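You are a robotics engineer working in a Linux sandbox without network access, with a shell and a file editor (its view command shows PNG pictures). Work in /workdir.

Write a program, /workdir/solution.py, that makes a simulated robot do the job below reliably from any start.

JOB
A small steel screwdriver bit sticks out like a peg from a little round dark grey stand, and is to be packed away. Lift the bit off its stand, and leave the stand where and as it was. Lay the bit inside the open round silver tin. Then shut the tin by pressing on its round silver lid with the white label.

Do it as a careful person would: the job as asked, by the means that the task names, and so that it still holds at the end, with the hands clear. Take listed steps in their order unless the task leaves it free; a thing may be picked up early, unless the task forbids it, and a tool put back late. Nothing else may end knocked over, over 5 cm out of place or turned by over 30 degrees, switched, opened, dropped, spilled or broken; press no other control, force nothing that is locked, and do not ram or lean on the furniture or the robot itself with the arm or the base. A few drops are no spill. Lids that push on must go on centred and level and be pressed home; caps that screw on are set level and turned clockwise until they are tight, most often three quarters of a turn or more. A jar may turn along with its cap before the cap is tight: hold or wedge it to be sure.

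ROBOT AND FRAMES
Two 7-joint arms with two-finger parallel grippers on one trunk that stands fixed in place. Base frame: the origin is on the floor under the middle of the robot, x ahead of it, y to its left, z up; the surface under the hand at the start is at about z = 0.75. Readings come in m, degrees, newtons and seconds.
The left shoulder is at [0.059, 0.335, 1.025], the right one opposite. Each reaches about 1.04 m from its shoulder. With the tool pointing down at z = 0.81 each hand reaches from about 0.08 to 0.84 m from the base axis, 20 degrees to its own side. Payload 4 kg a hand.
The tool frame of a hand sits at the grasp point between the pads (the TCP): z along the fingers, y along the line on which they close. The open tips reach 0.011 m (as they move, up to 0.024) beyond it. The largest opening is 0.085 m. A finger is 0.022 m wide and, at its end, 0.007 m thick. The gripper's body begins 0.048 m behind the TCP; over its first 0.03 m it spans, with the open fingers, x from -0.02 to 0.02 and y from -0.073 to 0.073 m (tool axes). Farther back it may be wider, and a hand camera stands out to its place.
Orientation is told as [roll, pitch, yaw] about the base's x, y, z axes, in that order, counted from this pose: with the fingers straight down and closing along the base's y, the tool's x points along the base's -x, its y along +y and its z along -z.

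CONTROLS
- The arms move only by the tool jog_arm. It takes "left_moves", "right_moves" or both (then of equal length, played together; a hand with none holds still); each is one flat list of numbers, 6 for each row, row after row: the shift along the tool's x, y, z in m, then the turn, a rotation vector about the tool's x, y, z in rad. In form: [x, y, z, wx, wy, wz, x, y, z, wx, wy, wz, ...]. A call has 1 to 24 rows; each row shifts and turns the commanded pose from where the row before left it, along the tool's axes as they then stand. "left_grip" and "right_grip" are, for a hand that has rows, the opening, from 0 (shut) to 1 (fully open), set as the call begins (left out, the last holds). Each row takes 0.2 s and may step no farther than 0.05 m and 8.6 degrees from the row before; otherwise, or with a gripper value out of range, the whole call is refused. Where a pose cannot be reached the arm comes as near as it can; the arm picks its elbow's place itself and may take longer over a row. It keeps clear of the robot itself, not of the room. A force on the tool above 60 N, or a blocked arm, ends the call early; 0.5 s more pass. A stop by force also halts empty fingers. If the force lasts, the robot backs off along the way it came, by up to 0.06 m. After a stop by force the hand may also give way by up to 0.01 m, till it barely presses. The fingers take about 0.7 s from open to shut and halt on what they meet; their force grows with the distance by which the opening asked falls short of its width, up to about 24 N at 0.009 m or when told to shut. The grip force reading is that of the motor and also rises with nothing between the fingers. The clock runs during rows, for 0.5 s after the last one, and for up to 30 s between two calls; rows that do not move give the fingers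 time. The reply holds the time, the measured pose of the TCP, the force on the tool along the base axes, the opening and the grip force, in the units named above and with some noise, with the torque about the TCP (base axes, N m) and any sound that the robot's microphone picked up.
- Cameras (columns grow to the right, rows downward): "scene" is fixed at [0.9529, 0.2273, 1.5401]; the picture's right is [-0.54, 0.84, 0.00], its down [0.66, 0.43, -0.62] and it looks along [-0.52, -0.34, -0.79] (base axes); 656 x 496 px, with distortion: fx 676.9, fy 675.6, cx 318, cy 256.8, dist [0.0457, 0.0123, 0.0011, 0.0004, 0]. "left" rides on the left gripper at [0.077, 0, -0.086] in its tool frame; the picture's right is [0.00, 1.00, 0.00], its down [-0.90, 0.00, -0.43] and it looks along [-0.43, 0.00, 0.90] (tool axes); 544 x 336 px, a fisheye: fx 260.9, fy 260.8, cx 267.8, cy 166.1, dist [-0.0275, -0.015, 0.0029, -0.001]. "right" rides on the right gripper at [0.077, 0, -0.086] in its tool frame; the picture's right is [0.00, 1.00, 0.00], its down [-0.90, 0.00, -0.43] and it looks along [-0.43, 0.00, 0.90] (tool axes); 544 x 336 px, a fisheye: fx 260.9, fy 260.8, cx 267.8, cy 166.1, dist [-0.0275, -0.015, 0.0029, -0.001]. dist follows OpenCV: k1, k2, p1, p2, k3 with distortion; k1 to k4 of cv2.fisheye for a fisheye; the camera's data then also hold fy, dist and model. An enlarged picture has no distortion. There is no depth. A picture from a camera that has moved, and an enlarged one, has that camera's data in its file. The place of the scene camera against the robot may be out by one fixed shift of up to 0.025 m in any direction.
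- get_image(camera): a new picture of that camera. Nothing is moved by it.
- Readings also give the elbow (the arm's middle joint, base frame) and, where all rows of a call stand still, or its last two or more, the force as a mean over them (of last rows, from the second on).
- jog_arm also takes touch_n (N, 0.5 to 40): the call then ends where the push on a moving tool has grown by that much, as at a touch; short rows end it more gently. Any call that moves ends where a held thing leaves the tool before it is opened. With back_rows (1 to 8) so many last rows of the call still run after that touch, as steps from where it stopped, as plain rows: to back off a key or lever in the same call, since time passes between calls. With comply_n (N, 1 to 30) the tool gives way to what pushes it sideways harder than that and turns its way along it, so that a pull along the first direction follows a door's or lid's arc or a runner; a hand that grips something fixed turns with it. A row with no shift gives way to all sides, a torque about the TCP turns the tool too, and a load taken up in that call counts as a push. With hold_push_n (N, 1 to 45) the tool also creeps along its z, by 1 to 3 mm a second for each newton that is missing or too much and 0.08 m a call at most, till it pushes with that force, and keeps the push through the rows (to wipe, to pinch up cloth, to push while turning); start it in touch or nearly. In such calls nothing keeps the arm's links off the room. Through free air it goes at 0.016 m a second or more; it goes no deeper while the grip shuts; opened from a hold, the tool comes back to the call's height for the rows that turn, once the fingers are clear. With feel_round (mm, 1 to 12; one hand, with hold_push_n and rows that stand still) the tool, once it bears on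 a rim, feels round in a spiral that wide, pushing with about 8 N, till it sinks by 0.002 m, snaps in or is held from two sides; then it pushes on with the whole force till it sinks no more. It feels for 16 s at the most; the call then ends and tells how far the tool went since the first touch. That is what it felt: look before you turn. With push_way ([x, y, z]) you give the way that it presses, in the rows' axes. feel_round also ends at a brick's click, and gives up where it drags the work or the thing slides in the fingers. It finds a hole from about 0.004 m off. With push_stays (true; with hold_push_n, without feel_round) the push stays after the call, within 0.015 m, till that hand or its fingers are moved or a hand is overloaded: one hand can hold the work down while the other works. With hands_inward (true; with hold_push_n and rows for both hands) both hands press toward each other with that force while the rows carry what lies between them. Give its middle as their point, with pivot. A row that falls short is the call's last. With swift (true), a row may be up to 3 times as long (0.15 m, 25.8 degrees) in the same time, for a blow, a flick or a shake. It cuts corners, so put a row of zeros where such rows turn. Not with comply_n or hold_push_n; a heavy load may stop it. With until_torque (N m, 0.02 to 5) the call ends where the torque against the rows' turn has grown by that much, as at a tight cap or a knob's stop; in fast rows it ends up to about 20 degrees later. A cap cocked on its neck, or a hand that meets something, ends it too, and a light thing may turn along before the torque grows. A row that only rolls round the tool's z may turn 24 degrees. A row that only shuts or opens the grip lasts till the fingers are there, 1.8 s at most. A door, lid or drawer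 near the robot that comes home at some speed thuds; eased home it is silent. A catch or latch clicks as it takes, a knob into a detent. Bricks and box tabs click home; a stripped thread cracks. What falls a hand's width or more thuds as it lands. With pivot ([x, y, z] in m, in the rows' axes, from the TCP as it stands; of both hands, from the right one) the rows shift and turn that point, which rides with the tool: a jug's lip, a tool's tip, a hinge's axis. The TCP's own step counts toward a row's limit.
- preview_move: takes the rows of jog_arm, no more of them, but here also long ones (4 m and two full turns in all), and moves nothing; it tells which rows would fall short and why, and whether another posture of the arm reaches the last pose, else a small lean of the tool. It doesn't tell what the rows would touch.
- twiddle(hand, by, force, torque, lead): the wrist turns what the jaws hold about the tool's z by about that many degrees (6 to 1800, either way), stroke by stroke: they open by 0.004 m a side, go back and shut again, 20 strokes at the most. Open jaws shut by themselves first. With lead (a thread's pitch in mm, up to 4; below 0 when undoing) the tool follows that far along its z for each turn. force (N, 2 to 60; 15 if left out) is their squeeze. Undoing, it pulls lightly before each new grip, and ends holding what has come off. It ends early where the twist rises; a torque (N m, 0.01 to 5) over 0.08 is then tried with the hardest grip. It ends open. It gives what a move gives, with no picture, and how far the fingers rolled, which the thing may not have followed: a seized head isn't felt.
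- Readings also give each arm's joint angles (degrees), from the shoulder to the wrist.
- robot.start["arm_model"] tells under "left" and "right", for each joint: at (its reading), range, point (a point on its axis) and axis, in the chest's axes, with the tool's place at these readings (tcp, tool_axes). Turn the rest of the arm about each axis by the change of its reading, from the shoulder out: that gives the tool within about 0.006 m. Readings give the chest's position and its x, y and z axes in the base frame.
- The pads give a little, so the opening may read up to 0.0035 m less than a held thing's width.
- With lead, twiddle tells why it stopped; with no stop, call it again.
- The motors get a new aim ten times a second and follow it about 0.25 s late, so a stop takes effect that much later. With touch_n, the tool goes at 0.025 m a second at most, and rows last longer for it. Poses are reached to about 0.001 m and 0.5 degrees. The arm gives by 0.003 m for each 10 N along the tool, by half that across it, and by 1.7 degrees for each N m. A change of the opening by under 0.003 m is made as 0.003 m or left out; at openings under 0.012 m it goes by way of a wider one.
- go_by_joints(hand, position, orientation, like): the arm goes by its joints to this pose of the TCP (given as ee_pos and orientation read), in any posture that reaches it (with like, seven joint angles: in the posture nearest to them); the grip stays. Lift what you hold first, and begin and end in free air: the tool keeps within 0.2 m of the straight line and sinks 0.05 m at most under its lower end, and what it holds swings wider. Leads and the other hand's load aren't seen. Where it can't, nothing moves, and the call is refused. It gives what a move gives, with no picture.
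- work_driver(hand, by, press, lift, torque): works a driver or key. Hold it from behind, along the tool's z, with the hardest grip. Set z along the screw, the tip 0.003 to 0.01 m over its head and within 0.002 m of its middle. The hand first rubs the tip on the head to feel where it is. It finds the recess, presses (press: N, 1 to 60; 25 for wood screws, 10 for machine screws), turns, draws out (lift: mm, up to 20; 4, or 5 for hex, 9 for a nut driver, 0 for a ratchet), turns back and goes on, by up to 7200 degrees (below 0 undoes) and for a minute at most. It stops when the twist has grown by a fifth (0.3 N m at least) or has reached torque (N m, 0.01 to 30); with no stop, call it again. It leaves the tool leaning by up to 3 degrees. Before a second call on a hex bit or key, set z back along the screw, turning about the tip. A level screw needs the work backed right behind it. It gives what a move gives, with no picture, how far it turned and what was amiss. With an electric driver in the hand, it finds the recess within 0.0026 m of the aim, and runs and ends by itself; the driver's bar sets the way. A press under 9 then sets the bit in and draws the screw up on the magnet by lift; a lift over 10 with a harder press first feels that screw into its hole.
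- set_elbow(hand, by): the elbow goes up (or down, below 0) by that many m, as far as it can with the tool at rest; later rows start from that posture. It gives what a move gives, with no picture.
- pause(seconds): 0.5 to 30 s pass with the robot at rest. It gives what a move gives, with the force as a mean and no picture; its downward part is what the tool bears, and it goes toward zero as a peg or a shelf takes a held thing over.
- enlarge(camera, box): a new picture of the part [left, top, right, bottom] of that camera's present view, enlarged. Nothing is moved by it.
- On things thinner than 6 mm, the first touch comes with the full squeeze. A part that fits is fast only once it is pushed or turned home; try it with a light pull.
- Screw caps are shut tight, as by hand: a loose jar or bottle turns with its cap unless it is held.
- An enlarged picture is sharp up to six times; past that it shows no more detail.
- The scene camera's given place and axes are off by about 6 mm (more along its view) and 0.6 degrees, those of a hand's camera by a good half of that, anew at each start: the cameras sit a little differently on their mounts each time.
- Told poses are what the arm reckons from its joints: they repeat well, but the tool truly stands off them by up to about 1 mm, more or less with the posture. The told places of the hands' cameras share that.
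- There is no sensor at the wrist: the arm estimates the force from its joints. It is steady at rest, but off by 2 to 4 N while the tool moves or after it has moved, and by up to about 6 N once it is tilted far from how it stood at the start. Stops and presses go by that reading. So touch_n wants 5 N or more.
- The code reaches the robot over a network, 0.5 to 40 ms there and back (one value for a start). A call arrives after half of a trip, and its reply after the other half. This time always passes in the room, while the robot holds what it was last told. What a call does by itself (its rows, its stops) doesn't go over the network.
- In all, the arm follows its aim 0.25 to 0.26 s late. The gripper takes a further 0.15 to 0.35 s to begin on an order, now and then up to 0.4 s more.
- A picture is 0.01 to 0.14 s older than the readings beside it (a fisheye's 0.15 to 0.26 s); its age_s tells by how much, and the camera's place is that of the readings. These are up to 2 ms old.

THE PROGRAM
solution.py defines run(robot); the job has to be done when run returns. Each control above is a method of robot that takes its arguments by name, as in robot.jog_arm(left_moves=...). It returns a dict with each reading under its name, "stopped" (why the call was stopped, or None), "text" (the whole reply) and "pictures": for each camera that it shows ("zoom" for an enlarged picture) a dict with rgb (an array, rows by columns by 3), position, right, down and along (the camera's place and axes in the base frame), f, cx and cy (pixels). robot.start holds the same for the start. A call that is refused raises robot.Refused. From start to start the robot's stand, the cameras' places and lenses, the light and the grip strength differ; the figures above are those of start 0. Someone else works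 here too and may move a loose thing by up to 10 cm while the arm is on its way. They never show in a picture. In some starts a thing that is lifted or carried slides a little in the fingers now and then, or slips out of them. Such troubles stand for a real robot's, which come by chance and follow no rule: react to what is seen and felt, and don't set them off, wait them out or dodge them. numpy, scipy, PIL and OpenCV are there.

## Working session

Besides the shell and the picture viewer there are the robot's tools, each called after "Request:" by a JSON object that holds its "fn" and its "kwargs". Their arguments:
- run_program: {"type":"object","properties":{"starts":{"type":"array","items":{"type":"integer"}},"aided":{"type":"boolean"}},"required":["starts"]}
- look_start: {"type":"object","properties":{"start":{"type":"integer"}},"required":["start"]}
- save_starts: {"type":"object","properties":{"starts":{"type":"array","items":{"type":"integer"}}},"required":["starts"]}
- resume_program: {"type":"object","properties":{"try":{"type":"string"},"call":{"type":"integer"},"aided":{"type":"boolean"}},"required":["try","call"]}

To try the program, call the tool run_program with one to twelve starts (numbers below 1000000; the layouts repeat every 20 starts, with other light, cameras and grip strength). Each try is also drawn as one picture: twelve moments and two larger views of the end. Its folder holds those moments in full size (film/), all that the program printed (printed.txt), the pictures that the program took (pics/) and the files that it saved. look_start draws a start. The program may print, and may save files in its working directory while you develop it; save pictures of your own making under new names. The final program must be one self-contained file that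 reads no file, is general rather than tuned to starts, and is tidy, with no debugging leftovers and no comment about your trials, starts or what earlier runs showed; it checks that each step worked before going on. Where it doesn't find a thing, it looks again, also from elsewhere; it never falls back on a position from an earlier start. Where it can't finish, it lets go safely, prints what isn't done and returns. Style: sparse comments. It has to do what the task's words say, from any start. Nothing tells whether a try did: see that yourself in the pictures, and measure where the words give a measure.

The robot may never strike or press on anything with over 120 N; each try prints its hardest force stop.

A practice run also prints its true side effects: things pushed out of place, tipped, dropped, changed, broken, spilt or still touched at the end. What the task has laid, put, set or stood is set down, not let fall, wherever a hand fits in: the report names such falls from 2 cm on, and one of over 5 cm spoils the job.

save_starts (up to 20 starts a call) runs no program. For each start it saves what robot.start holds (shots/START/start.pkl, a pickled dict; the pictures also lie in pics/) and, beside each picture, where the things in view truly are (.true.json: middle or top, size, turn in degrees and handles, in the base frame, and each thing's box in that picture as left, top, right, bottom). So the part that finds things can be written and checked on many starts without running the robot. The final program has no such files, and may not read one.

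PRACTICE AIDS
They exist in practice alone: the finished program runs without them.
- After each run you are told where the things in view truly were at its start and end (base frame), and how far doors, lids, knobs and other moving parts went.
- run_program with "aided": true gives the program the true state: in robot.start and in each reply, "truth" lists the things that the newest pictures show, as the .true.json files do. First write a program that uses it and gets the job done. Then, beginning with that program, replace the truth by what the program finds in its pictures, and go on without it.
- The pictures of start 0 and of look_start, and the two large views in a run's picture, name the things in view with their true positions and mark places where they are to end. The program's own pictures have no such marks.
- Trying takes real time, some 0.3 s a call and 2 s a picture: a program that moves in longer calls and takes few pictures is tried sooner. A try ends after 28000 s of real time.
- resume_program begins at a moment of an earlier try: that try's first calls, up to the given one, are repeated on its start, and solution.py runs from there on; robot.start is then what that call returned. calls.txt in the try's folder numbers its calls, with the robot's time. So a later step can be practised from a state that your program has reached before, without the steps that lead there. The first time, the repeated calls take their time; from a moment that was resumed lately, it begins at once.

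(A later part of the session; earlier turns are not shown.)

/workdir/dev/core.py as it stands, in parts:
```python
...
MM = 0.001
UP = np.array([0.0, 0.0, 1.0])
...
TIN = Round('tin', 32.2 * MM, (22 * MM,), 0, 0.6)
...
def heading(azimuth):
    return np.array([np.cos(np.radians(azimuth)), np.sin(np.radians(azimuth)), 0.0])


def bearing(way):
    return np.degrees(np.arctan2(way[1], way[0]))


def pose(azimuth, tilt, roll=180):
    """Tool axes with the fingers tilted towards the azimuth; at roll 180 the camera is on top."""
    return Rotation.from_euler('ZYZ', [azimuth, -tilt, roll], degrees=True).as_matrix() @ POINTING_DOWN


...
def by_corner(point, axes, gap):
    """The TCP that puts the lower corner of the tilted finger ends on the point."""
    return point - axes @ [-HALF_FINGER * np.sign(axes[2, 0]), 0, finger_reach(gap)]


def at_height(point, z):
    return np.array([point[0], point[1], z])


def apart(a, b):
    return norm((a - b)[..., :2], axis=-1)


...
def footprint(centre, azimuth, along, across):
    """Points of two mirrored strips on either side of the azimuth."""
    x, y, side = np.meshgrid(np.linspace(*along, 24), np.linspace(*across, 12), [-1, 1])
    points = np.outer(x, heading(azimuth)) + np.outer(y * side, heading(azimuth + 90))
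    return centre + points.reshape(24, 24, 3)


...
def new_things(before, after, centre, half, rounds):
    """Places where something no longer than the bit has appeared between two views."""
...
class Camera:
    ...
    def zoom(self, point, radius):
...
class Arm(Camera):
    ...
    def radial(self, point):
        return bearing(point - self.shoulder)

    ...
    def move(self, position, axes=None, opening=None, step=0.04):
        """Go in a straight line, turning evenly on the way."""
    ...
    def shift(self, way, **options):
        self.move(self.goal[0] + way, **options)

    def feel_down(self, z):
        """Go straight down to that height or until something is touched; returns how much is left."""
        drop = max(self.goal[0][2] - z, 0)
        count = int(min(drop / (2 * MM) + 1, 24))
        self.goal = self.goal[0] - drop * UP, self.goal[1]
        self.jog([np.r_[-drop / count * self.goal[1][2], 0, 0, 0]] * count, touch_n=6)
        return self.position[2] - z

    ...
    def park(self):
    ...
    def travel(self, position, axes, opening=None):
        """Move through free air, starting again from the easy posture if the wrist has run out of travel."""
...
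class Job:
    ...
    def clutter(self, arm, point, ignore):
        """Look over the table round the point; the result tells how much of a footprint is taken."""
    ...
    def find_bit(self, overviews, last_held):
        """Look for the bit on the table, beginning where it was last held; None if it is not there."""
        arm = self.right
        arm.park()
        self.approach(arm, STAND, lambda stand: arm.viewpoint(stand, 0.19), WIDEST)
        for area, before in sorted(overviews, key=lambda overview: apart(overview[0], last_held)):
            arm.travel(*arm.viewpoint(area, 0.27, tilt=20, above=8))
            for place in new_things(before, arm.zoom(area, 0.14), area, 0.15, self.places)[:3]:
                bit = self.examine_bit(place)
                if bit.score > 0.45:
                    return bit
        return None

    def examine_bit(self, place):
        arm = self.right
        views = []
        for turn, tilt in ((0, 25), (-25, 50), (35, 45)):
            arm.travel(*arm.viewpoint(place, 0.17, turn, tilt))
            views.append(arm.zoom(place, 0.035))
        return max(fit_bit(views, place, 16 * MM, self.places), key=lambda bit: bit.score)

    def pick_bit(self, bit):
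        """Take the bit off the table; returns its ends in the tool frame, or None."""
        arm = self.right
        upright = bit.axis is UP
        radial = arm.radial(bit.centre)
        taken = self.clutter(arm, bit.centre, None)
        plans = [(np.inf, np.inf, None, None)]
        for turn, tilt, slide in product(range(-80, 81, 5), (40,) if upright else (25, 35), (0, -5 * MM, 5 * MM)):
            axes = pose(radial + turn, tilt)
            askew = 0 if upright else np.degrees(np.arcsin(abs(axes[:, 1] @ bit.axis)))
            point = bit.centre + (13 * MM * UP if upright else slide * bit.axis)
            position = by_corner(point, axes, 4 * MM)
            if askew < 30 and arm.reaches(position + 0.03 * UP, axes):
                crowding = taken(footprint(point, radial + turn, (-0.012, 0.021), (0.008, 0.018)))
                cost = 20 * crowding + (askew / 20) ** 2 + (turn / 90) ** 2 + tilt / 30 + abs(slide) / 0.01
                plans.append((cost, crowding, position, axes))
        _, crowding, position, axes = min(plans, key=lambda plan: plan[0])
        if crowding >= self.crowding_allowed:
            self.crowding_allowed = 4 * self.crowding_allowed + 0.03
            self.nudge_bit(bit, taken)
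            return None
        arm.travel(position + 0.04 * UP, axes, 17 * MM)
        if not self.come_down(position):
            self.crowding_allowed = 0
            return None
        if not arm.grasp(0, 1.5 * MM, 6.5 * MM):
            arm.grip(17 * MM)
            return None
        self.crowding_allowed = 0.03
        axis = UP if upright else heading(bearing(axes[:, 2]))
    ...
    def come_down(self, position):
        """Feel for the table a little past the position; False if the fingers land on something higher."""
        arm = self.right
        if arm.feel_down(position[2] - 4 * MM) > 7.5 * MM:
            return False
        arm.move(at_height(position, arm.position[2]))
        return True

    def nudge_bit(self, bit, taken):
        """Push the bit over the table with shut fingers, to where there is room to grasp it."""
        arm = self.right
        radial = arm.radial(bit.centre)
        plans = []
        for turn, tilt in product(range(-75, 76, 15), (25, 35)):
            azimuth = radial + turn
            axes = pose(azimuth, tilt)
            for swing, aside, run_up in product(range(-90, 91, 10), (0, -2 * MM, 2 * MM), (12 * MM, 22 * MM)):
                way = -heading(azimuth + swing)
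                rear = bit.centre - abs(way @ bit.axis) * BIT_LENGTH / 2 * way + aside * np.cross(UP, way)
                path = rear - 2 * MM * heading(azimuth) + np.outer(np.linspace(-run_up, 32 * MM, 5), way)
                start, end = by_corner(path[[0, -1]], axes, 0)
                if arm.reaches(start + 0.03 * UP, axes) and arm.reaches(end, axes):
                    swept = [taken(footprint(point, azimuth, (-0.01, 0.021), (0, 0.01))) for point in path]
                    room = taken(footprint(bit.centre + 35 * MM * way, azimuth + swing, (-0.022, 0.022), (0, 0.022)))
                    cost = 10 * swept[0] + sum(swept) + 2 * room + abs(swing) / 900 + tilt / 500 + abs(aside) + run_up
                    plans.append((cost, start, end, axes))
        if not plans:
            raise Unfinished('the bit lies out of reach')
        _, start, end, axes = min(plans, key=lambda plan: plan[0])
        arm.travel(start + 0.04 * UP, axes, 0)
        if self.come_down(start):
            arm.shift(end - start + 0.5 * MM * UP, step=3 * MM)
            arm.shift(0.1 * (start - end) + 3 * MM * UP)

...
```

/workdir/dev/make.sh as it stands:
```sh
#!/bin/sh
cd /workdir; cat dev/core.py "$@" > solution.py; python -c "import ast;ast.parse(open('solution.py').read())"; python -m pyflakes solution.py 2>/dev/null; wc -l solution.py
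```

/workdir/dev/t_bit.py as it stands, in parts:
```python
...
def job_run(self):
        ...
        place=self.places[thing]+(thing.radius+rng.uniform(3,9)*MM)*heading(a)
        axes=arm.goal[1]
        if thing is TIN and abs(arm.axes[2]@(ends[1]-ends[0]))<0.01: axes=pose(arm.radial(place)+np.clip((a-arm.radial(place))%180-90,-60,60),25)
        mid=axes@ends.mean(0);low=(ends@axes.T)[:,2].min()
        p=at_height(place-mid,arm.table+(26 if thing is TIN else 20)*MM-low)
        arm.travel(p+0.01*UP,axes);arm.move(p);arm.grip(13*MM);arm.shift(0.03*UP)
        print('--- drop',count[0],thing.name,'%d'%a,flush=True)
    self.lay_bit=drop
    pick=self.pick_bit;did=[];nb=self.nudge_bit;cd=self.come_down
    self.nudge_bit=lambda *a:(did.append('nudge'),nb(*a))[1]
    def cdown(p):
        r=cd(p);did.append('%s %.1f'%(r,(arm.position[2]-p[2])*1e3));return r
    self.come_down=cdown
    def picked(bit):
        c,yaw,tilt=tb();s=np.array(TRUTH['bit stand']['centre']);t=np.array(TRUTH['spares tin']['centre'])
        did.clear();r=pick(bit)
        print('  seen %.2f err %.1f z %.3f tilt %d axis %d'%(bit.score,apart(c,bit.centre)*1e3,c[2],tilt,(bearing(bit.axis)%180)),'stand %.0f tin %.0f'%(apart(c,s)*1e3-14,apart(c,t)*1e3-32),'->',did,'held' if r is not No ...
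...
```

Request:
{"fn": "run_program", "kwargs": {"starts": [39,0,1,41], "aided": true}}

```text
start 39: the program ran to its end; ended at 833 s after 822 calls; force stops 0; side effects: none; picture: runs/031_start39/film.png
truly, at the start (base frame, m): bit stand middle [0.825, -0.1, 0.758], turned -90.0 degrees; cross bit middle [0.825, -0.1, 0.771], turned -90.0 degrees; spares tin middle [0.63, 0.07, 0.761], turned -90.0 degrees; tin lid middle [0.59, 0.18, 0.754], turned -90.0 degrees; precision screwdriver middle [0.64, 0.134, 0.757], turned 83.0 degrees; cross-head screwdriver middle [0.454, -0.45, 0.761], turned -90.0 degrees; lens cap middle [0.783, 0.317, 0.822], turned -78.0 degrees; focus ring middle [0.792, 0.319, 0.822], turned to 20.0 degrees (shut 0.0, open 120.0); tilt foot middle [0.826, 0.394, 0.857], turned -78.0 degrees
truly, at the end (base frame, m): bit stand middle [0.826, -0.101, 0.758], turned -90.0 degrees; cross bit middle [0.559, 0.02, 0.752], turned -99.0 degrees; spares tin middle [0.626, 0.074, 0.761], turned -92.0 degrees; cross-head screwdriver middle [0.454, -0.45, 0.761], turned -90.0 degrees; tin lid middle [0.59, 0.18, 0.754], turned -90.0 degrees; flat bit middle [0.575, 0.134, 0.755], turned 83.0 degrees; precision screwdriver middle [0.64, 0.134, 0.757], turned 83.0 degrees; lens cap middle [0.783, 0.317, 0.822], turned -78.0 degrees; focus ring middle [0.792, 0.319, 0.822], turned to 20.0 degrees (shut 0.0, open 120.0); tilt foot middle [0.826, 0.394, 0.857], turned -78.0 degrees; video lead plug middle [0.77, -0.271, 0.755], turned 0.0 degrees
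truly, parts that move: focus ring turns from 0 (shut) to 120 (open) degrees: 20 at the start, 20 to 20 on the way, 20 at the end; outer pliers handle turns from 0 (shut) to 172 (open) degrees: -0 at the start, -0 to -0 on the way, -0 at the end; pliers jaw turns from 0 (shut) to 25 (open) degrees: 0 at the start, 0 to 0 on the way, 0 at the end; inner pliers handle turns from 0 (shut) to 172 (open) degrees: -0 at the start, -0 to -0 on the way, -0 at the end
--- drop 1 tin -71
  seen 0.74 err 1.0 z 0.763 tilt 0 axis 0 stand 212 tin 8 -> ['nudge', 'True 1.0'] - [ 0.826 -0.101] -90.0 [0.63 0.07]
  seen 0.97 err 2.1 z 0.752 tilt 90 axis 40 stand 241 tin 34 -> ['nudge', 'True 1.7'] - [ 0.826 -0.101] -90.0 [0.626 0.073]
The bit slipped out of the fingers; looking for it.
  seen 0.97 err 1.8 z 0.752 tilt 90 axis 45 stand 254 tin 64 -> ['nudge', 'True 1.0'] - [ 0.826 -0.101] -90.0 [0.626 0.074]
  seen 0.97 err 2.2 z 0.752 tilt 90 axis 50 stand 269 tin 69 -> ['nudge', 'True 0.9'] - [ 0.826 -0.101] -90.0 [0.626 0.074]
  seen 0.96 err 2.0 z 0.752 tilt 90 axis 50 stand 282 tin 74 -> ['True 1.3'] - [ 0.826 -0.101] -90.0 [0.626 0.074]
  seen 0.96 err 2.3 z 0.752 tilt 90 axis 50 stand 279 tin 71 -> ['True 1.2'] - [ 0.826 -0.101] -90.0 [0.626 0.074]
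  seen 0.96 err 3.1 z 0.752 tilt 90 axis 50 stand 277 tin 69 -> ['True 1.2'] - [ 0.826 -0.101] -90.0 [0.626 0.074]
  seen 0.97 err 2.1 z 0.752 tilt 90 axis 50 stand 278 tin 66 -> ['True 1.3'] - [ 0.826 -0.101] -90.0 [0.626 0.074]
  seen 0.97 err 2.5 z 0.752 tilt 90 axis 55 stand 279 tin 64 -> ['True 1.3'] - [ 0.826 -0.101] -90.0 [0.626 0.074]
  seen 0.97 err 2.7 z 0.752 tilt 90 axis 59 stand 279 tin 61 -> ['True 1.1'] - [ 0.826 -0.101] -90.0 [0.626 0.074]
  seen 0.97 err 2.8 z 0.752 tilt 90 axis 65 stand 278 tin 57 -> ['True 1.3'] - [ 0.826 -0.101] -90.0 [0.626 0.074]
  seen 0.96 err 2.4 z 0.752 tilt 90 axis 80 stand 280 tin 57 -> ['True 1.3'] - [ 0.826 -0.101] -90.0 [0.626 0.074]
the bit could not be brought into the tin
The bit lies in the tin and the lid is pressed home.

start 0: the program ran to its end; ended at 912 s after 868 calls; force stops 0; side effects: none; picture: runs/031_start0/film.png
truly, at the start (base frame, m): bit stand middle [0.775, -0.15, 0.758], turned -90.0 degrees; cross bit middle [0.775, -0.15, 0.771], turned -90.0 degrees; spares tin middle [0.58, 0.02, 0.761], turned -90.0 degrees; tin lid middle [0.54, 0.13, 0.754], turned -90.0 degrees; flat bit middle [0.525, 0.084, 0.755], turned 83.0 degrees; lens cap middle [0.733, 0.267, 0.822], turned -78.0 degrees; precision screwdriver middle [0.59, 0.084, 0.757], turned 83.0 degrees; focus ring middle [0.742, 0.269, 0.822], turned to 20.0 degrees (shut 0.0, open 120.0); tilt foot middle [0.776, 0.344, 0.857], turned -78.0 degrees; video lead plug middle [0.72, -0.321, 0.755], turned 0.0 degrees; cross-head screwdriver middle [0.404, -0.5, 0.761], turned -90.0 degrees; projector middle [0.867, 0.38, 0.81], turned -78.0 degrees
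truly, at the end (base frame, m): bit stand middle [0.775, -0.15, 0.758], turned -90.0 degrees; cross bit middle [0.513, 0.021, 0.752], turned -94.0 degrees; spares tin middle [0.551, 0.043, 0.761], turned -117.0 degrees; cross-head screwdriver middle [0.404, -0.5, 0.761], turned -90.0 degrees; tin lid middle [0.543, 0.142, 0.754], turned -85.0 degrees; lens cap middle [0.733, 0.267, 0.822], turned -78.0 degrees; focus ring middle [0.742, 0.269, 0.822], turned to 20.0 degrees (shut 0.0, open 120.0); flat bit middle [0.53, 0.078, 0.755], turned 84.0 degrees; video lead plug middle [0.72, -0.321, 0.755], turned 0.0 degrees; precision screwdriver middle [0.595, 0.079, 0.757], turned 84.0 degrees; video lead middle [0.806, -0.445, 0.753]
truly, parts that move: focus ring turns from 0 (shut) to 120 (open) degrees: 20 at the start, 20 to 20 on the way, 20 at the end; outer pliers handle turns from 0 (shut) to 172 (open) degrees: -0 at the start, -0 to -0 on the way, -0 at the end; inner pliers handle turns from 0 (shut) to 172 (open) degrees: -0 at the start, -0 to -0 on the way, -0 at the end; pliers jaw turns from 0 (shut) to 25 (open) degrees: 0 at the start, 0 to 0 on the way, 0 at the end
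--- drop 1 tin -30
  seen 0.51 err 1.9 z 0.763 tilt 0 axis 0 stand 208 tin 5 -> ['nudge', 'True -1.9'] - [ 0.775 -0.15 ] -90.0 [0.58 0.02]
  seen 0.70 err 1.3 z 0.752 tilt 90 axis 20 stand 221 tin 5 -> ['nudge', 'True -3.1'] - [ 0.775 -0.15 ] -90.0 [0.57  0.021]
  seen 0.67 err 1.2 z 0.752 tilt 90 axis 29 stand 232 tin 6 -> ['False 18.8'] - [ 0.775 -0.15 ] -90.0 [0.563 0.026]
  seen 0.69 err 1.0 z 0.752 tilt 90 axis 29 stand 232 tin 5 -> ['nudge', 'True -2.0'] - [ 0.775 -0.15 ] -90.0 [0.563 0.025]
  seen 0.70 err 0.5 z 0.752 tilt 90 axis 25 stand 239 tin 6 -> ['nudge', 'True -1.1'] - [ 0.775 -0.15 ] -90.0 [0.559 0.029]
  seen 0.68 err 0.2 z 0.752 tilt 90 axis 25 stand 249 tin 8 -> ['nudge', 'True -2.1'] - [ 0.775 -0.15 ] -90.0 [0.553 0.034]
  seen 0.74 err 1.7 z 0.752 tilt 90 axis 20 stand 261 tin 7 -> ['False 15.8'] - [ 0.775 -0.15 ] -90.0 [0.551 0.037]
  seen 0.77 err 1.0 z 0.752 tilt 90 axis 20 stand 261 tin 8 -> ['nudge', 'True -2.0'] - [ 0.775 -0.15 ] -90.0 [0.551 0.038]
  seen 0.78 err 1.2 z 0.752 tilt 90 axis 0 stand 271 tin 7 -> ['nudge', 'True -1.7'] - [ 0.775 -0.15 ] -90.0 [0.55  0.042]
  seen 0.83 err 1.3 z 0.752 tilt 90 axis 0 stand 281 tin 8 -> ['nudge', 'True -1.6'] - [ 0.775 -0.15 ] -90.0 [0.546 0.049]
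  seen 0.86 err 1.6 z 0.752 tilt 90 axis 0 stand 299 tin 11 -> ['False 13.4'] - [ 0.775 -0.15 ] -90.0 [0.543 0.053]
  seen 0.66 err 67.8 z 0.752 tilt 90 axis 0 stand 299 tin 12 -> ['nudge', 'True -1.8'] - [ 0.775 -0.15 ] -90.0 [0.544 0.053]
  seen 0.52 err 88.4 z 0.752 tilt 90 axis 0 stand 299 tin 12 -> ['nudge', 'True -3.3'] - [ 0.775 -0.15 ] -90.0 [0.551 0.044]
the bit could not be brought into the tin
The bit lies in the tin and the lid is pressed home.

start 1: the program ran to its end; ended at 927 s after 882 calls; force stops 0; side effects: none; picture: runs/031_start1/film.png
truly, at the start (base frame, m): bit stand middle [0.875, -0.15, 0.758], turned -90.0 degrees; cross bit middle [0.875, -0.15, 0.771], turned -90.0 degrees; spares tin middle [0.68, 0.02, 0.761], turned -90.0 degrees; tin lid middle [0.64, 0.13, 0.754], turned -90.0 degrees; lens cap middle [0.833, 0.267, 0.822], turned -78.0 degrees; precision screwdriver middle [0.69, 0.084, 0.757], turned 83.0 degrees; focus ring middle [0.842, 0.269, 0.822], turned to 20.0 degrees (shut 0.0, open 120.0); tilt foot middle [0.876, 0.344, 0.857], turned -77.0 degrees
truly, at the end (base frame, m): bit stand middle [0.874, -0.151, 0.758], turned -90.0 degrees; cross bit middle [0.692, 0.05, 0.752], turned -136.0 degrees; spares tin middle [0.639, 0.042, 0.761], turned -102.0 degrees; cross-head screwdriver middle [0.504, -0.5, 0.761], turned -90.0 degrees; tin lid middle [0.64, 0.13, 0.754], turned -90.0 degrees; flat bit middle [0.625, 0.084, 0.755], turned 83.0 degrees; lens cap middle [0.833, 0.267, 0.822], turned -78.0 degrees; precision screwdriver middle [0.69, 0.084, 0.757], turned 83.0 degrees; focus ring middle [0.842, 0.269, 0.822], turned to 20.0 degrees (shut 0.0, open 120.0); video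 lead plug middle [0.82, -0.32, 0.755], turned 0.0 degrees; tilt foot middle [0.876, 0.344, 0.857], turned -77.0 degrees
truly, parts that move: focus ring turns from 0 (shut) to 120 (open) degrees: 20 at the start, 20 to 20 on the way, 20 at the end; outer pliers handle turns from 0 (shut) to 172 (open) degrees: -0 at the start, -0 to -0 on the way, -0 at the end; inner pliers handle turns from 0 (shut) to 172 (open) degrees: -0 at the start, -0 to -0 on the way, -0 at the end; pliers jaw turns from 0 (shut) to 25 (open) degrees: 0 at the start, 0 to 0 on the way, 0 at the end; first bracket arm slides from -46 (shut) to 24 (open) mm: -0 at the start, -0 to -0 on the way, -0 at the end
--- drop 1 tin -68
  seen 0.69 err 0.6 z 0.763 tilt 0 axis 0 stand 213 tin 7 -> ['nudge', 'True -0.0'] - [ 0.875 -0.151] -90.0 [0.68 0.02]
  seen 0.93 err 0.2 z 0.752 tilt 90 axis 35 stand 240 tin 13 -> ['nudge', 'True 1.4'] - [ 0.875 -0.151] -90.0 [0.676 0.025]
  seen 0.94 err 0.8 z 0.752 tilt 90 axis 5 stand 256 tin 12 -> ['False 17.2'] - [ 0.875 -0.151] -90.0 [0.676 0.026]
  seen 0.95 err 0.8 z 0.752 tilt 90 axis 5 stand 256 tin 13 -> ['nudge', 'True 1.2'] - [ 0.875 -0.151] -90.0 [0.676 0.027]
  seen 0.94 err 1.0 z 0.752 tilt 90 axis 165 stand 269 tin 10 -> ['nudge', 'True 0.1'] - [ 0.875 -0.151] -90.0 [0.677 0.027]
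  seen 0.93 err 1.5 z 0.752 tilt 90 axis 140 stand 276 tin 9 -> ['nudge', 'True 0.2'] - [ 0.875 -0.151] -90.0 [0.678 0.029]
  seen 0.94 err 0.7 z 0.752 tilt 90 axis 25 stand 252 tin 17 -> ['True 0.4'] held [ 0.875 -0.151] -90.0 [0.681 0.029]
--- drop 2 stand 20
  seen 0.56 err 7.6 z 0.757 tilt 66 axis 29 stand 5 tin 240 -> ['True 0.2'] held [ 0.875 -0.151] -90.0 [0.682 0.03 ]
--- drop 3 tin -15
  seen 0.50 err 1.6 z 0.752 tilt 90 axis 75 stand 217 tin 3 -> ['nudge', 'True 0.3'] - [ 0.874 -0.151] -90.0 [0.682 0.03 ]
  seen 0.51 err 2.0 z 0.752 tilt 90 axis 0 stand 221 tin 4 -> ['nudge', 'True 0.9'] - [ 0.874 -0.151] -90.0 [0.672 0.028]
  seen 0.53 err 1.5 z 0.752 tilt 90 axis 0 stand 231 tin 5 -> ['False 40.4'] - [ 0.874 -0.151] -90.0 [0.659 0.031]
  seen 0.53 err 1.6 z 0.752 tilt 90 axis 0 stand 231 tin 5 -> ['nudge', 'True 1.3'] - [ 0.874 -0.151] -90.0 [0.659 0.031]
  seen 0.53 err 1.2 z 0.752 tilt 90 axis 0 stand 243 tin 5 -> ['nudge', 'True 0.5'] - [ 0.874 -0.151] -90.0 [0.645 0.034]
the bit could not be brought into the tin
The bit lies in the tin and the lid is pressed home.

start 41: the program ran to its end; ended at 560 s after 588 calls; force stops 0; side effects: none; picture: runs/031_start41/film.png
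truly, at the start (base frame, m): bit stand middle [0.875, -0.15, 0.758], turned -90.0 degrees; cross bit middle [0.875, -0.15, 0.771], turned -90.0 degrees; spares tin middle [0.68, 0.02, 0.761], turned -90.0 degrees; cross-head screwdriver middle [0.504, -0.5, 0.761], turned -90.0 degrees; tin lid middle [0.64, 0.13, 0.754], turned -90.0 degrees; precision screwdriver middle [0.69, 0.084, 0.757], turned 83.0 degrees
truly, at the end (base frame, m): bit stand middle [0.876, -0.151, 0.758], turned -88.0 degrees; cross bit middle [0.674, 0.018, 0.754], turned 30.0 degrees; spares tin middle [0.677, 0.021, 0.761], turned -91.0 degrees; cross-head screwdriver middle [0.504, -0.5, 0.761], turned -90.0 degrees; tin lid middle [0.64, 0.13, 0.754], turned -90.0 degrees; flat bit middle [0.625, 0.084, 0.755], turned 83.0 degrees; lens cap middle [0.833, 0.267, 0.822], turned -78.0 degrees; precision screwdriver middle [0.69, 0.084, 0.757], turned 83.0 degrees; focus ring middle [0.842, 0.269, 0.822], turned to 20.0 degrees (shut 0.0, open 120.0); video lead plug middle [0.82, -0.321, 0.755], turned 0.0 degrees; tilt foot middle [0.876, 0.344, 0.857], turned -78.0 degrees
truly, parts that move: focus ring turns from 0 (shut) to 120 (open) degrees: 20 at the start, 20 to 20 on the way, 20 at the end; outer pliers handle turns from 0 (shut) to 172 (open) degrees: -0 at the start, -0 to -0 on the way, -0 at the end; inner pliers handle turns from 0 (shut) to 172 (open) degrees: -0 at the start, -0 to -0 on the way, -0 at the end; pliers jaw turns from 0 (shut) to 25 (open) degrees: 0 at the start, 0 to 0 on the way, 0 at the end
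--- drop 1 tin -44
  seen 0.70 err 1.6 z 0.763 tilt 0 axis 0 stand 204 tin 8 -> ['nudge', 'True 0.2'] - [ 0.875 -0.149] -90.0 [0.68 0.02]
  seen 0.86 err 3.0 z 0.752 tilt 90 axis 45 stand 216 tin 31 -> ['True 0.1'] held [ 0.875 -0.149] -90.0 [0.678 0.021]
--- drop 2 stand 134
  seen 0.64 err 3.1 z 0.752 tilt 90 axis 40 stand 3 tin 211 -> ['nudge', 'True 0.4'] - [ 0.875 -0.149] -88.0 [0.678 0.021]
  seen 0.76 err 3.0 z 0.752 tilt 90 axis 50 stand 24 tin 207 -> ['True 0.5'] held [ 0.875 -0.151] -88.0 [0.678 0.021]
Letting go and trying again: the right arm cannot reach [ 0.665 -0.018  0.812].
  seen 0.74 err 2.6 z 0.752 tilt 90 axis 50 stand 22 tin 207 -> ['True 0.2'] - [ 0.875 -0.151] -88.0 [0.678 0.021]
  seen 0.72 err 2.5 z 0.752 tilt 90 axis 20 stand 16 tin 209 -> ['True 0.7'] - [ 0.875 -0.151] -88.0 [0.678 0.021]
  seen 0.72 err 1.6 z 0.752 tilt 90 axis 20 stand 13 tin 213 -> ['nudge', 'True 0.3'] - [ 0.876 -0.151] -88.0 [0.678 0.021]
  seen 0.81 err 2.6 z 0.752 tilt 90 axis 10 stand 35 tin 182 -> ['True 0.6'] held [ 0.876 -0.151] -88.0 [0.678 0.021]
in tin (array([0.674, 0.018, 0.754]), 30.0, 90)
The bit lies in the tin and the lid is pressed home.
```

```bash
cd /workdir && python - <<'E'
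s=open('dev/core.py').read()
s=s.replace('''            for place in new_things(before, arm.zoom(area, 0.14), area, 0.15, self.places)[:3]:
                bit = self.examine_bit(place)
                if bit.score > 0.45:
                    return bit
        return None
''','''            places = new_things(before, arm.zoom(area, 0.14), area, 0.15, self.places)[:3]
            bits = [bit for bit in map(self.examine_bit, places) if bit.score > 0.42]
            if bits:
                return max(bits, key=lambda bit: bit.score - 4 * apart(bit.centre, last_held))
        return None
''')
s=s.replace('''        radial = arm.radial(bit.centre)
        taken = self.clutter(arm, bit.centre, None)
''','''        radial = arm.radial(bit.centre)
        arm.park()
        taken = self.clutter(arm, bit.centre, None)
''')
s=s.replace('''            self.nudge_bit(bit, taken)
            return None
''','''            by_the_tin = apart(bit.centre, self.places[TIN]) < TIN.radius + 20 * MM
            (self.nudge_tin if by_the_tin else self.nudge_bit)(bit, taken)
            return None
''')
s=s.replace("arm.move(at_height(position, arm.position[2]))","arm.move(at_height(position, arm.position[2] - 1.8 * MM))")
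s=s.replace("arm.shift(end - start + 0.5 * MM * UP, step=3 * MM)","arm.shift(end - start + MM * UP, step=3 * MM)")
s=s.replace('''    def nudge_bit(self''','''    def nudge_tin(self, bit, taken):
        """Slide the tin a little away from the bit, pushing its wall from inside."""
        arm = self.right
        tin = self.places[TIN]
        away = bearing(tin - bit.centre)

        def cost(angle):
            return taken(footprint(at_height(tin, arm.table), angle, (0.035, 0.055), (0, 0.03))) + abs(angle - away) / 200

        way = heading(min(away + np.arange(-40, 41, 10), key=cost))
        length = TIN.radius + 25 * MM - apart(bit.centre, tin)
        axes = pose(arm.radial(tin), 20)
        inside = by_corner(tin - 12 * MM * UP - 7 * MM * heading(arm.radial(tin)), axes, 0)
        arm.travel(inside + 0.04 * UP, axes, 0)
        if arm.feel_down(inside[2]) < 3 * MM:
            arm.shift((TIN.radius - 10 * MM + length) * way, step=3 * MM)
            arm.shift(-8 * MM * way)
            self.places[TIN] = tin + length * way

    def nudge_bit(self''')
open('dev/core.py','w').write(s)
s=open('dev/hooks.py').read()
s=s.replace("nudge_bit","nudge_bit nudge_tin")
open('dev/hooks.py','w').write(s)
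s=open('dev/t_bit.py').read()
s=s.replace("    def cdown(p):","    nt=self.nudge_tin;self.nudge_tin=lambda *a:(did.append('TIN'),nt(*a))[1]\n    def cdown(p):")
open('dev/t_bit.py','w').write(s)
E
dev/make.sh dev/hooks.py dev/t_bit.py
```

```text
1183 solution.py
```

Request:
{"fn": "run_program", "kwargs": {"starts": [39,0,1,53], "aided": true}}

```text
start 39: the program ran to its end; ended at 596 s after 630 calls; force stops 0; side effects: none; picture: runs/032_start39/film.png
truly, at the start (base frame, m): bit stand middle [0.825, -0.1, 0.758], turned -90.0 degrees; cross bit middle [0.825, -0.1, 0.771], turned -90.0 degrees; spares tin middle [0.63, 0.07, 0.761], turned -90.0 degrees; tin lid middle [0.59, 0.18, 0.754], turned -90.0 degrees; precision screwdriver middle [0.64, 0.134, 0.757], turned 83.0 degrees; cross-head screwdriver middle [0.454, -0.45, 0.761], turned -90.0 degrees; lens cap middle [0.783, 0.317, 0.822], turned -78.0 degrees; focus ring middle [0.792, 0.319, 0.822], turned to 20.0 degrees (shut 0.0, open 120.0); tilt foot middle [0.826, 0.394, 0.857], turned -78.0 degrees
truly, at the end (base frame, m): bit stand middle [0.826, -0.1, 0.758], turned -90.0 degrees; cross bit middle [0.629, 0.092, 0.754], turned -143.0 degrees; spares tin middle [0.634, 0.094, 0.761], turned -88.0 degrees; cross-head screwdriver middle [0.454, -0.45, 0.761], turned -90.0 degrees; tin lid middle [0.59, 0.18, 0.754], turned -90.0 degrees; flat bit middle [0.575, 0.134, 0.755], turned 83.0 degrees; precision screwdriver middle [0.64, 0.134, 0.757], turned 83.0 degrees; lens cap middle [0.783, 0.317, 0.822], turned -78.0 degrees; focus ring middle [0.792, 0.319, 0.822], turned to 20.0 degrees (shut 0.0, open 120.0); tilt foot middle [0.826, 0.394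, 0.857], turned -78.0 degrees; video lead plug middle [0.77, -0.271, 0.755], turned 0.0 degrees
truly, parts that move: focus ring turns from 0 (shut) to 120 (open) degrees: 20 at the start, 20 to 20 on the way, 20 at the end; outer pliers handle turns from 0 (shut) to 172 (open) degrees: -0 at the start, -0 to -0 on the way, -0 at the end; pliers jaw turns from 0 (shut) to 25 (open) degrees: 0 at the start, 0 to 0 on the way, 0 at the end; inner pliers handle turns from 0 (shut) to 172 (open) degrees: -0 at the start, -0 to -0 on the way, -0 at the end; first bracket arm slides from -46 (shut) to 24 (open) mm: -0 at the start, -0 to -0 on the way, -0 at the end
--- drop 1 tin -71
  seen 0.72 err 0.3 z 0.763 tilt 0 axis 0 stand 212 tin 7 -> ['TIN'] - [ 0.826 -0.1  ] -90.0 [0.63 0.07]
The bit slipped out of the fingers; looking for it.
  seen 0.80 err 0.2 z 0.763 tilt 0 axis 0 stand 213 tin 29 -> ['nudge', 'True 0.2'] - [ 0.826 -0.1  ] -90.0 [0.634 0.094]
  seen 0.97 err 2.1 z 0.752 tilt 90 axis 14 stand 238 tin 58 -> ['True 0.4'] held [ 0.826 -0.1  ] -90.0 [0.634 0.094]
--- drop 2 stand 50
  seen 0.88 err 1.9 z 0.752 tilt 90 axis 35 stand 8 tin 230 -> ['nudge', 'True 0.5'] - [ 0.826 -0.1  ] -90.0 [0.634 0.094]
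  seen 0.94 err 1.4 z 0.752 tilt 90 axis 45 stand 36 tin 195 -> ['True 0.4'] held [ 0.826 -0.1  ] -90.0 [0.634 0.094]
The bit slipped out of the fingers; looking for it.
  seen 0.93 err 1.4 z 0.752 tilt 90 axis 55 stand 72 tin 158 -> ['True 0.5'] held [ 0.826 -0.1  ] -90.0 [0.634 0.094]
in tin (array([0.629, 0.092, 0.754]), -143.0, 90)
The bit lies in the tin and the lid is pressed home.

start 0: the program ran to its end; ended at 585 s after 600 calls; force stops 0; side effects: none; picture: runs/032_start0/film.png
truly, at the start (base frame, m): bit stand middle [0.775, -0.15, 0.758], turned -90.0 degrees; cross bit middle [0.775, -0.15, 0.771], turned -90.0 degrees; spares tin middle [0.58, 0.02, 0.761], turned -90.0 degrees; tin lid middle [0.54, 0.13, 0.754], turned -90.0 degrees; flat bit middle [0.525, 0.084, 0.755], turned 83.0 degrees; lens cap middle [0.733, 0.267, 0.822], turned -78.0 degrees; precision screwdriver middle [0.59, 0.084, 0.757], turned 83.0 degrees; focus ring middle [0.742, 0.269, 0.822], turned to 20.0 degrees (shut 0.0, open 120.0); tilt foot middle [0.776, 0.344, 0.857], turned -78.0 degrees; video lead plug middle [0.72, -0.321, 0.755], turned 0.0 degrees; cross-head screwdriver middle [0.404, -0.5, 0.761], turned -90.0 degrees; projector middle [0.867, 0.38, 0.81], turned -78.0 degrees
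truly, at the end (base frame, m): bit stand middle [0.775, -0.15, 0.758], turned -90.0 degrees; cross bit middle [0.541, 0.027, 0.754], turned -53.0 degrees; spares tin middle [0.543, 0.031, 0.761], turned -88.0 degrees; cross-head screwdriver middle [0.404, -0.5, 0.761], turned -90.0 degrees; tin lid middle [0.54, 0.13, 0.754], turned -90.0 degrees; lens cap middle [0.733, 0.267, 0.822], turned -78.0 degrees; focus ring middle [0.742, 0.269, 0.822], turned to 20.0 degrees (shut 0.0, open 120.0); flat bit middle [0.525, 0.084, 0.755], turned 83.0 degrees; video lead plug middle [0.72, -0.321, 0.755], turned 0.0 degrees; precision screwdriver middle [0.59, 0.084, 0.757], turned 83.0 degrees; video lead middle [0.806, -0.445, 0.753]
truly, parts that move: focus ring turns from 0 (shut) to 120 (open) degrees: 20 at the start, 20 to 20 on the way, 20 at the end; outer pliers handle turns from 0 (shut) to 172 (open) degrees: -0 at the start, -0 to -0 on the way, -0 at the end; inner pliers handle turns from 0 (shut) to 172 (open) degrees: -0 at the start, -0 to -0 on the way, -0 at the end; pliers jaw turns from 0 (shut) to 25 (open) degrees: 0 at the start, 0 to 0 on the way, 0 at the end
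--- drop 1 tin -30
  seen 0.59 err 1.7 z 0.763 tilt 0 axis 0 stand 208 tin 6 -> ['TIN'] - [ 0.775 -0.15 ] -90.0 [0.58 0.02]
  seen 0.72 err 1.9 z 0.763 tilt 0 axis 0 stand 208 tin 30 -> ['True -6.7'] held [ 0.775 -0.15 ] -90.0 [0.559 0.032]
--- drop 2 stand 116
  seen 0.69 err 1.5 z 0.763 tilt 0 axis 0 stand 9 tin 230 -> ['nudge', 'True -2.7'] - [ 0.775 -0.15 ] -90.0 [0.559 0.032]
  seen 0.76 err 1.9 z 0.752 tilt 90 axis 40 stand 40 tin 209 -> ['True -2.1'] held [ 0.775 -0.15 ] -90.0 [0.559 0.032]
--- drop 3 tin 9
  seen 0.86 err 2.4 z 0.752 tilt 90 axis 110 stand 240 tin 15 -> ['TIN'] - [ 0.775 -0.15 ] -90.0 [0.559 0.032]
  seen 0.88 err 2.5 z 0.752 tilt 90 axis 110 stand 161 tin 88 -> ['True -1.9'] - [ 0.775 -0.15 ] -90.0 [0.543 0.031]
  seen 0.83 err 2.4 z 0.752 tilt 90 axis 105 stand 161 tin 87 -> ['True -2.1'] held [ 0.775 -0.15 ] -90.0 [0.543 0.031]
in tin (array([0.541, 0.027, 0.754]), -53.0, 90)
The bit lies in the tin and the lid is pressed home.

start 1: the program ran to its end; ended at 590 s after 626 calls; force stops 1, the hardest at 60 N; side effects: none; picture: runs/032_start1/film.png
truly, at the start (base frame, m): bit stand middle [0.875, -0.15, 0.758], turned -90.0 degrees; cross bit middle [0.875, -0.15, 0.771], turned -90.0 degrees; spares tin middle [0.68, 0.02, 0.761], turned -90.0 degrees; tin lid middle [0.64, 0.13, 0.754], turned -90.0 degrees; lens cap middle [0.833, 0.267, 0.822], turned -78.0 degrees; precision screwdriver middle [0.69, 0.084, 0.757], turned 83.0 degrees; focus ring middle [0.842, 0.269, 0.822], turned to 20.0 degrees (shut 0.0, open 120.0); tilt foot middle [0.876, 0.344, 0.857], turned -77.0 degrees
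truly, at the end (base frame, m): bit stand middle [0.874, -0.15, 0.758], turned -90.0 degrees; cross bit middle [0.644, 0.051, 0.754], turned 135.0 degrees; spares tin middle [0.647, 0.048, 0.761], turned -94.0 degrees; cross-head screwdriver middle [0.504, -0.5, 0.761], turned -90.0 degrees; tin lid middle [0.64, 0.13, 0.754], turned -90.0 degrees; flat bit middle [0.625, 0.084, 0.755], turned 83.0 degrees; lens cap middle [0.833, 0.267, 0.822], turned -78.0 degrees; precision screwdriver middle [0.69, 0.084, 0.757], turned 83.0 degrees; focus ring middle [0.842, 0.269, 0.822], turned to 20.0 degrees (shut 0.0, open 120.0); video lead plug middle [0.82, -0.32, 0.755], turned 0.0 degrees; tilt foot middle [0.876, 0.344, 0.857], turned -77.0 degrees
truly, parts that move: focus ring turns from 0 (shut) to 120 (open) degrees: 20 at the start, 20 to 20 on the way, 20 at the end; outer pliers handle turns from 0 (shut) to 172 (open) degrees: -0 at the start, -0 to -0 on the way, -0 at the end; inner pliers handle turns from 0 (shut) to 172 (open) degrees: -0 at the start, -0 to -0 on the way, -0 at the end; pliers jaw turns from 0 (shut) to 25 (open) degrees: 0 at the start, 0 to 0 on the way, 0 at the end; first bracket arm slides from -46 (shut) to 24 (open) mm: -0 at the start, -0 to -0 on the way, -0 at the end
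--- drop 1 tin -68
  seen 0.67 err 0.5 z 0.763 tilt 0 axis 0 stand 212 tin 6 -> ['TIN'] - [ 0.875 -0.15 ] -90.0 [0.68 0.02]
  seen 0.77 err 0.9 z 0.763 tilt 0 axis 0 stand 212 tin 30 -> ['True -5.6'] held [ 0.875 -0.15 ] -90.0 [0.669 0.041]
--- drop 2 stand 20
  seen 0.74 err 1.1 z 0.763 tilt 0 axis 0 stand 6 tin 259 -> ['nudge', 'True -0.4'] - [ 0.875 -0.15 ] -90.0 [0.669 0.041]
  seen 0.87 err 1.6 z 0.752 tilt 90 axis 55 stand 34 tin 249 -> ['True -0.3'] held [ 0.874 -0.15 ] -90.0 [0.669 0.041]
--- drop 3 tin -15
  seen 0.57 err 2.1 z 0.752 tilt 90 axis 80 stand 232 tin 9 -> ['TIN'] - [ 0.874 -0.15 ] -90.0 [0.669 0.041]
The bit slipped out of the fingers; looking for it.
  seen 0.86 err 2.0 z 0.752 tilt 90 axis 75 stand 232 tin 32 -> ['True -0.3'] held [ 0.874 -0.15 ] -90.0 [0.647 0.048]
The bit slipped out of the fingers; looking for it.
in tin (array([0.644, 0.051, 0.754]), 135.0, 90)
The bit lies in the tin and the lid is pressed home.

start 53: the program ran to its end; ended at 642 s after 669 calls; force stops 0; side effects: none; picture: runs/032_start53/film.png
truly, at the start (base frame, m): bit stand middle [0.825, -0.1, 0.758], turned -90.0 degrees; cross bit middle [0.825, -0.1, 0.771], turned -90.0 degrees; spares tin middle [0.63, 0.07, 0.761], turned -90.0 degrees; tin lid middle [0.59, 0.18, 0.754], turned -90.0 degrees; precision screwdriver middle [0.64, 0.134, 0.757], turned 83.0 degrees; lens cap middle [0.783, 0.317, 0.822], turned -78.0 degrees; focus ring middle [0.792, 0.319, 0.822], turned to 20.0 degrees (shut 0.0, open 120.0); cross-head screwdriver middle [0.454, -0.45, 0.761], turned -90.0 degrees; tilt foot middle [0.826, 0.394, 0.857], turned -78.0 degrees
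truly, at the end (base frame, m): bit stand middle [0.816, -0.098, 0.758], turned -88.0 degrees; cross bit middle [0.623, 0.11, 0.754], turned 128.0 degrees; spares tin middle [0.627, 0.114, 0.761], turned -113.0 degrees; cross-head screwdriver middle [0.454, -0.45, 0.761], turned -90.0 degrees; tin lid middle [0.592, 0.195, 0.754], turned -88.0 degrees; flat bit middle [0.576, 0.16, 0.755], turned 75.0 degrees; precision screwdriver middle [0.64, 0.15, 0.757], turned 75.0 degrees; lens cap middle [0.783, 0.317, 0.822], turned -78.0 degrees; focus ring middle [0.792, 0.319, 0.822], turned to 20.0 degrees (shut 0.0, open 120.0); video lead plug middle [0.77, -0.271, 0.755], turned 0.0 degrees
truly, parts that move: focus ring turns from 0 (shut) to 120 (open) degrees: 20 at the start, 20 to 20 on the way, 20 at the end; outer pliers handle turns from 0 (shut) to 172 (open) degrees: -0 at the start, -0 to -0 on the way, -0 at the end; inner pliers handle turns from 0 (shut) to 172 (open) degrees: -0 at the start, -0 to -0 on the way, -0 at the end; first bracket arm slides from -46 (shut) to 24 (open) mm: -0 at the start, -0 to -0 on the way, -0 at the end; pliers jaw turns from 0 (shut) to 25 (open) degrees: 0 at the start, 0 to 0 on the way, 0 at the end
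The fingers slid off the bit.
  seen 0.96 err 0.3 z 0.752 tilt 90 axis 35 stand 22 tin 259 -> ['True 1.0'] held [ 0.824 -0.101] -90.0 [0.63 0.07]
--- drop 1 tin -119
  seen 0.82 err 1.9 z 0.752 tilt 90 axis 145 stand 241 tin 2 -> ['TIN'] - [ 0.824 -0.101] -90.0 [0.63 0.07]
  seen 0.96 err 1.5 z 0.752 tilt 90 axis 145 stand 241 tin 28 -> ['True 0.6'] held [ 0.824 -0.101] -90.0 [0.644 0.092]
--- drop 2 stand 35
  seen 0.81 err 1.5 z 0.752 tilt 90 axis 145 stand 3 tin 233 -> ['nudge', 'True 0.2'] - [ 0.824 -0.101] -88.0 [0.644 0.092]
  seen 0.92 err 1.8 z 0.752 tilt 90 axis 130 stand 21 tin 226 -> ['True 0.3'] held [ 0.816 -0.098] -88.0 [0.644 0.092]
--- drop 3 tin -65
  seen 0.75 err 0.1 z 0.752 tilt 90 axis 14 stand 208 tin 4 -> ['TIN'] - [ 0.816 -0.098] -88.0 [0.644 0.092]
  seen 0.93 err 1.6 z 0.752 tilt 90 axis 20 stand 208 tin 32 -> ['True 0.7'] held [ 0.816 -0.098] -88.0 [0.627 0.114]
in tin (array([0.623, 0.11 , 0.754]), 128.0, 90)
The bit lies in the tin and the lid is pressed home.
```

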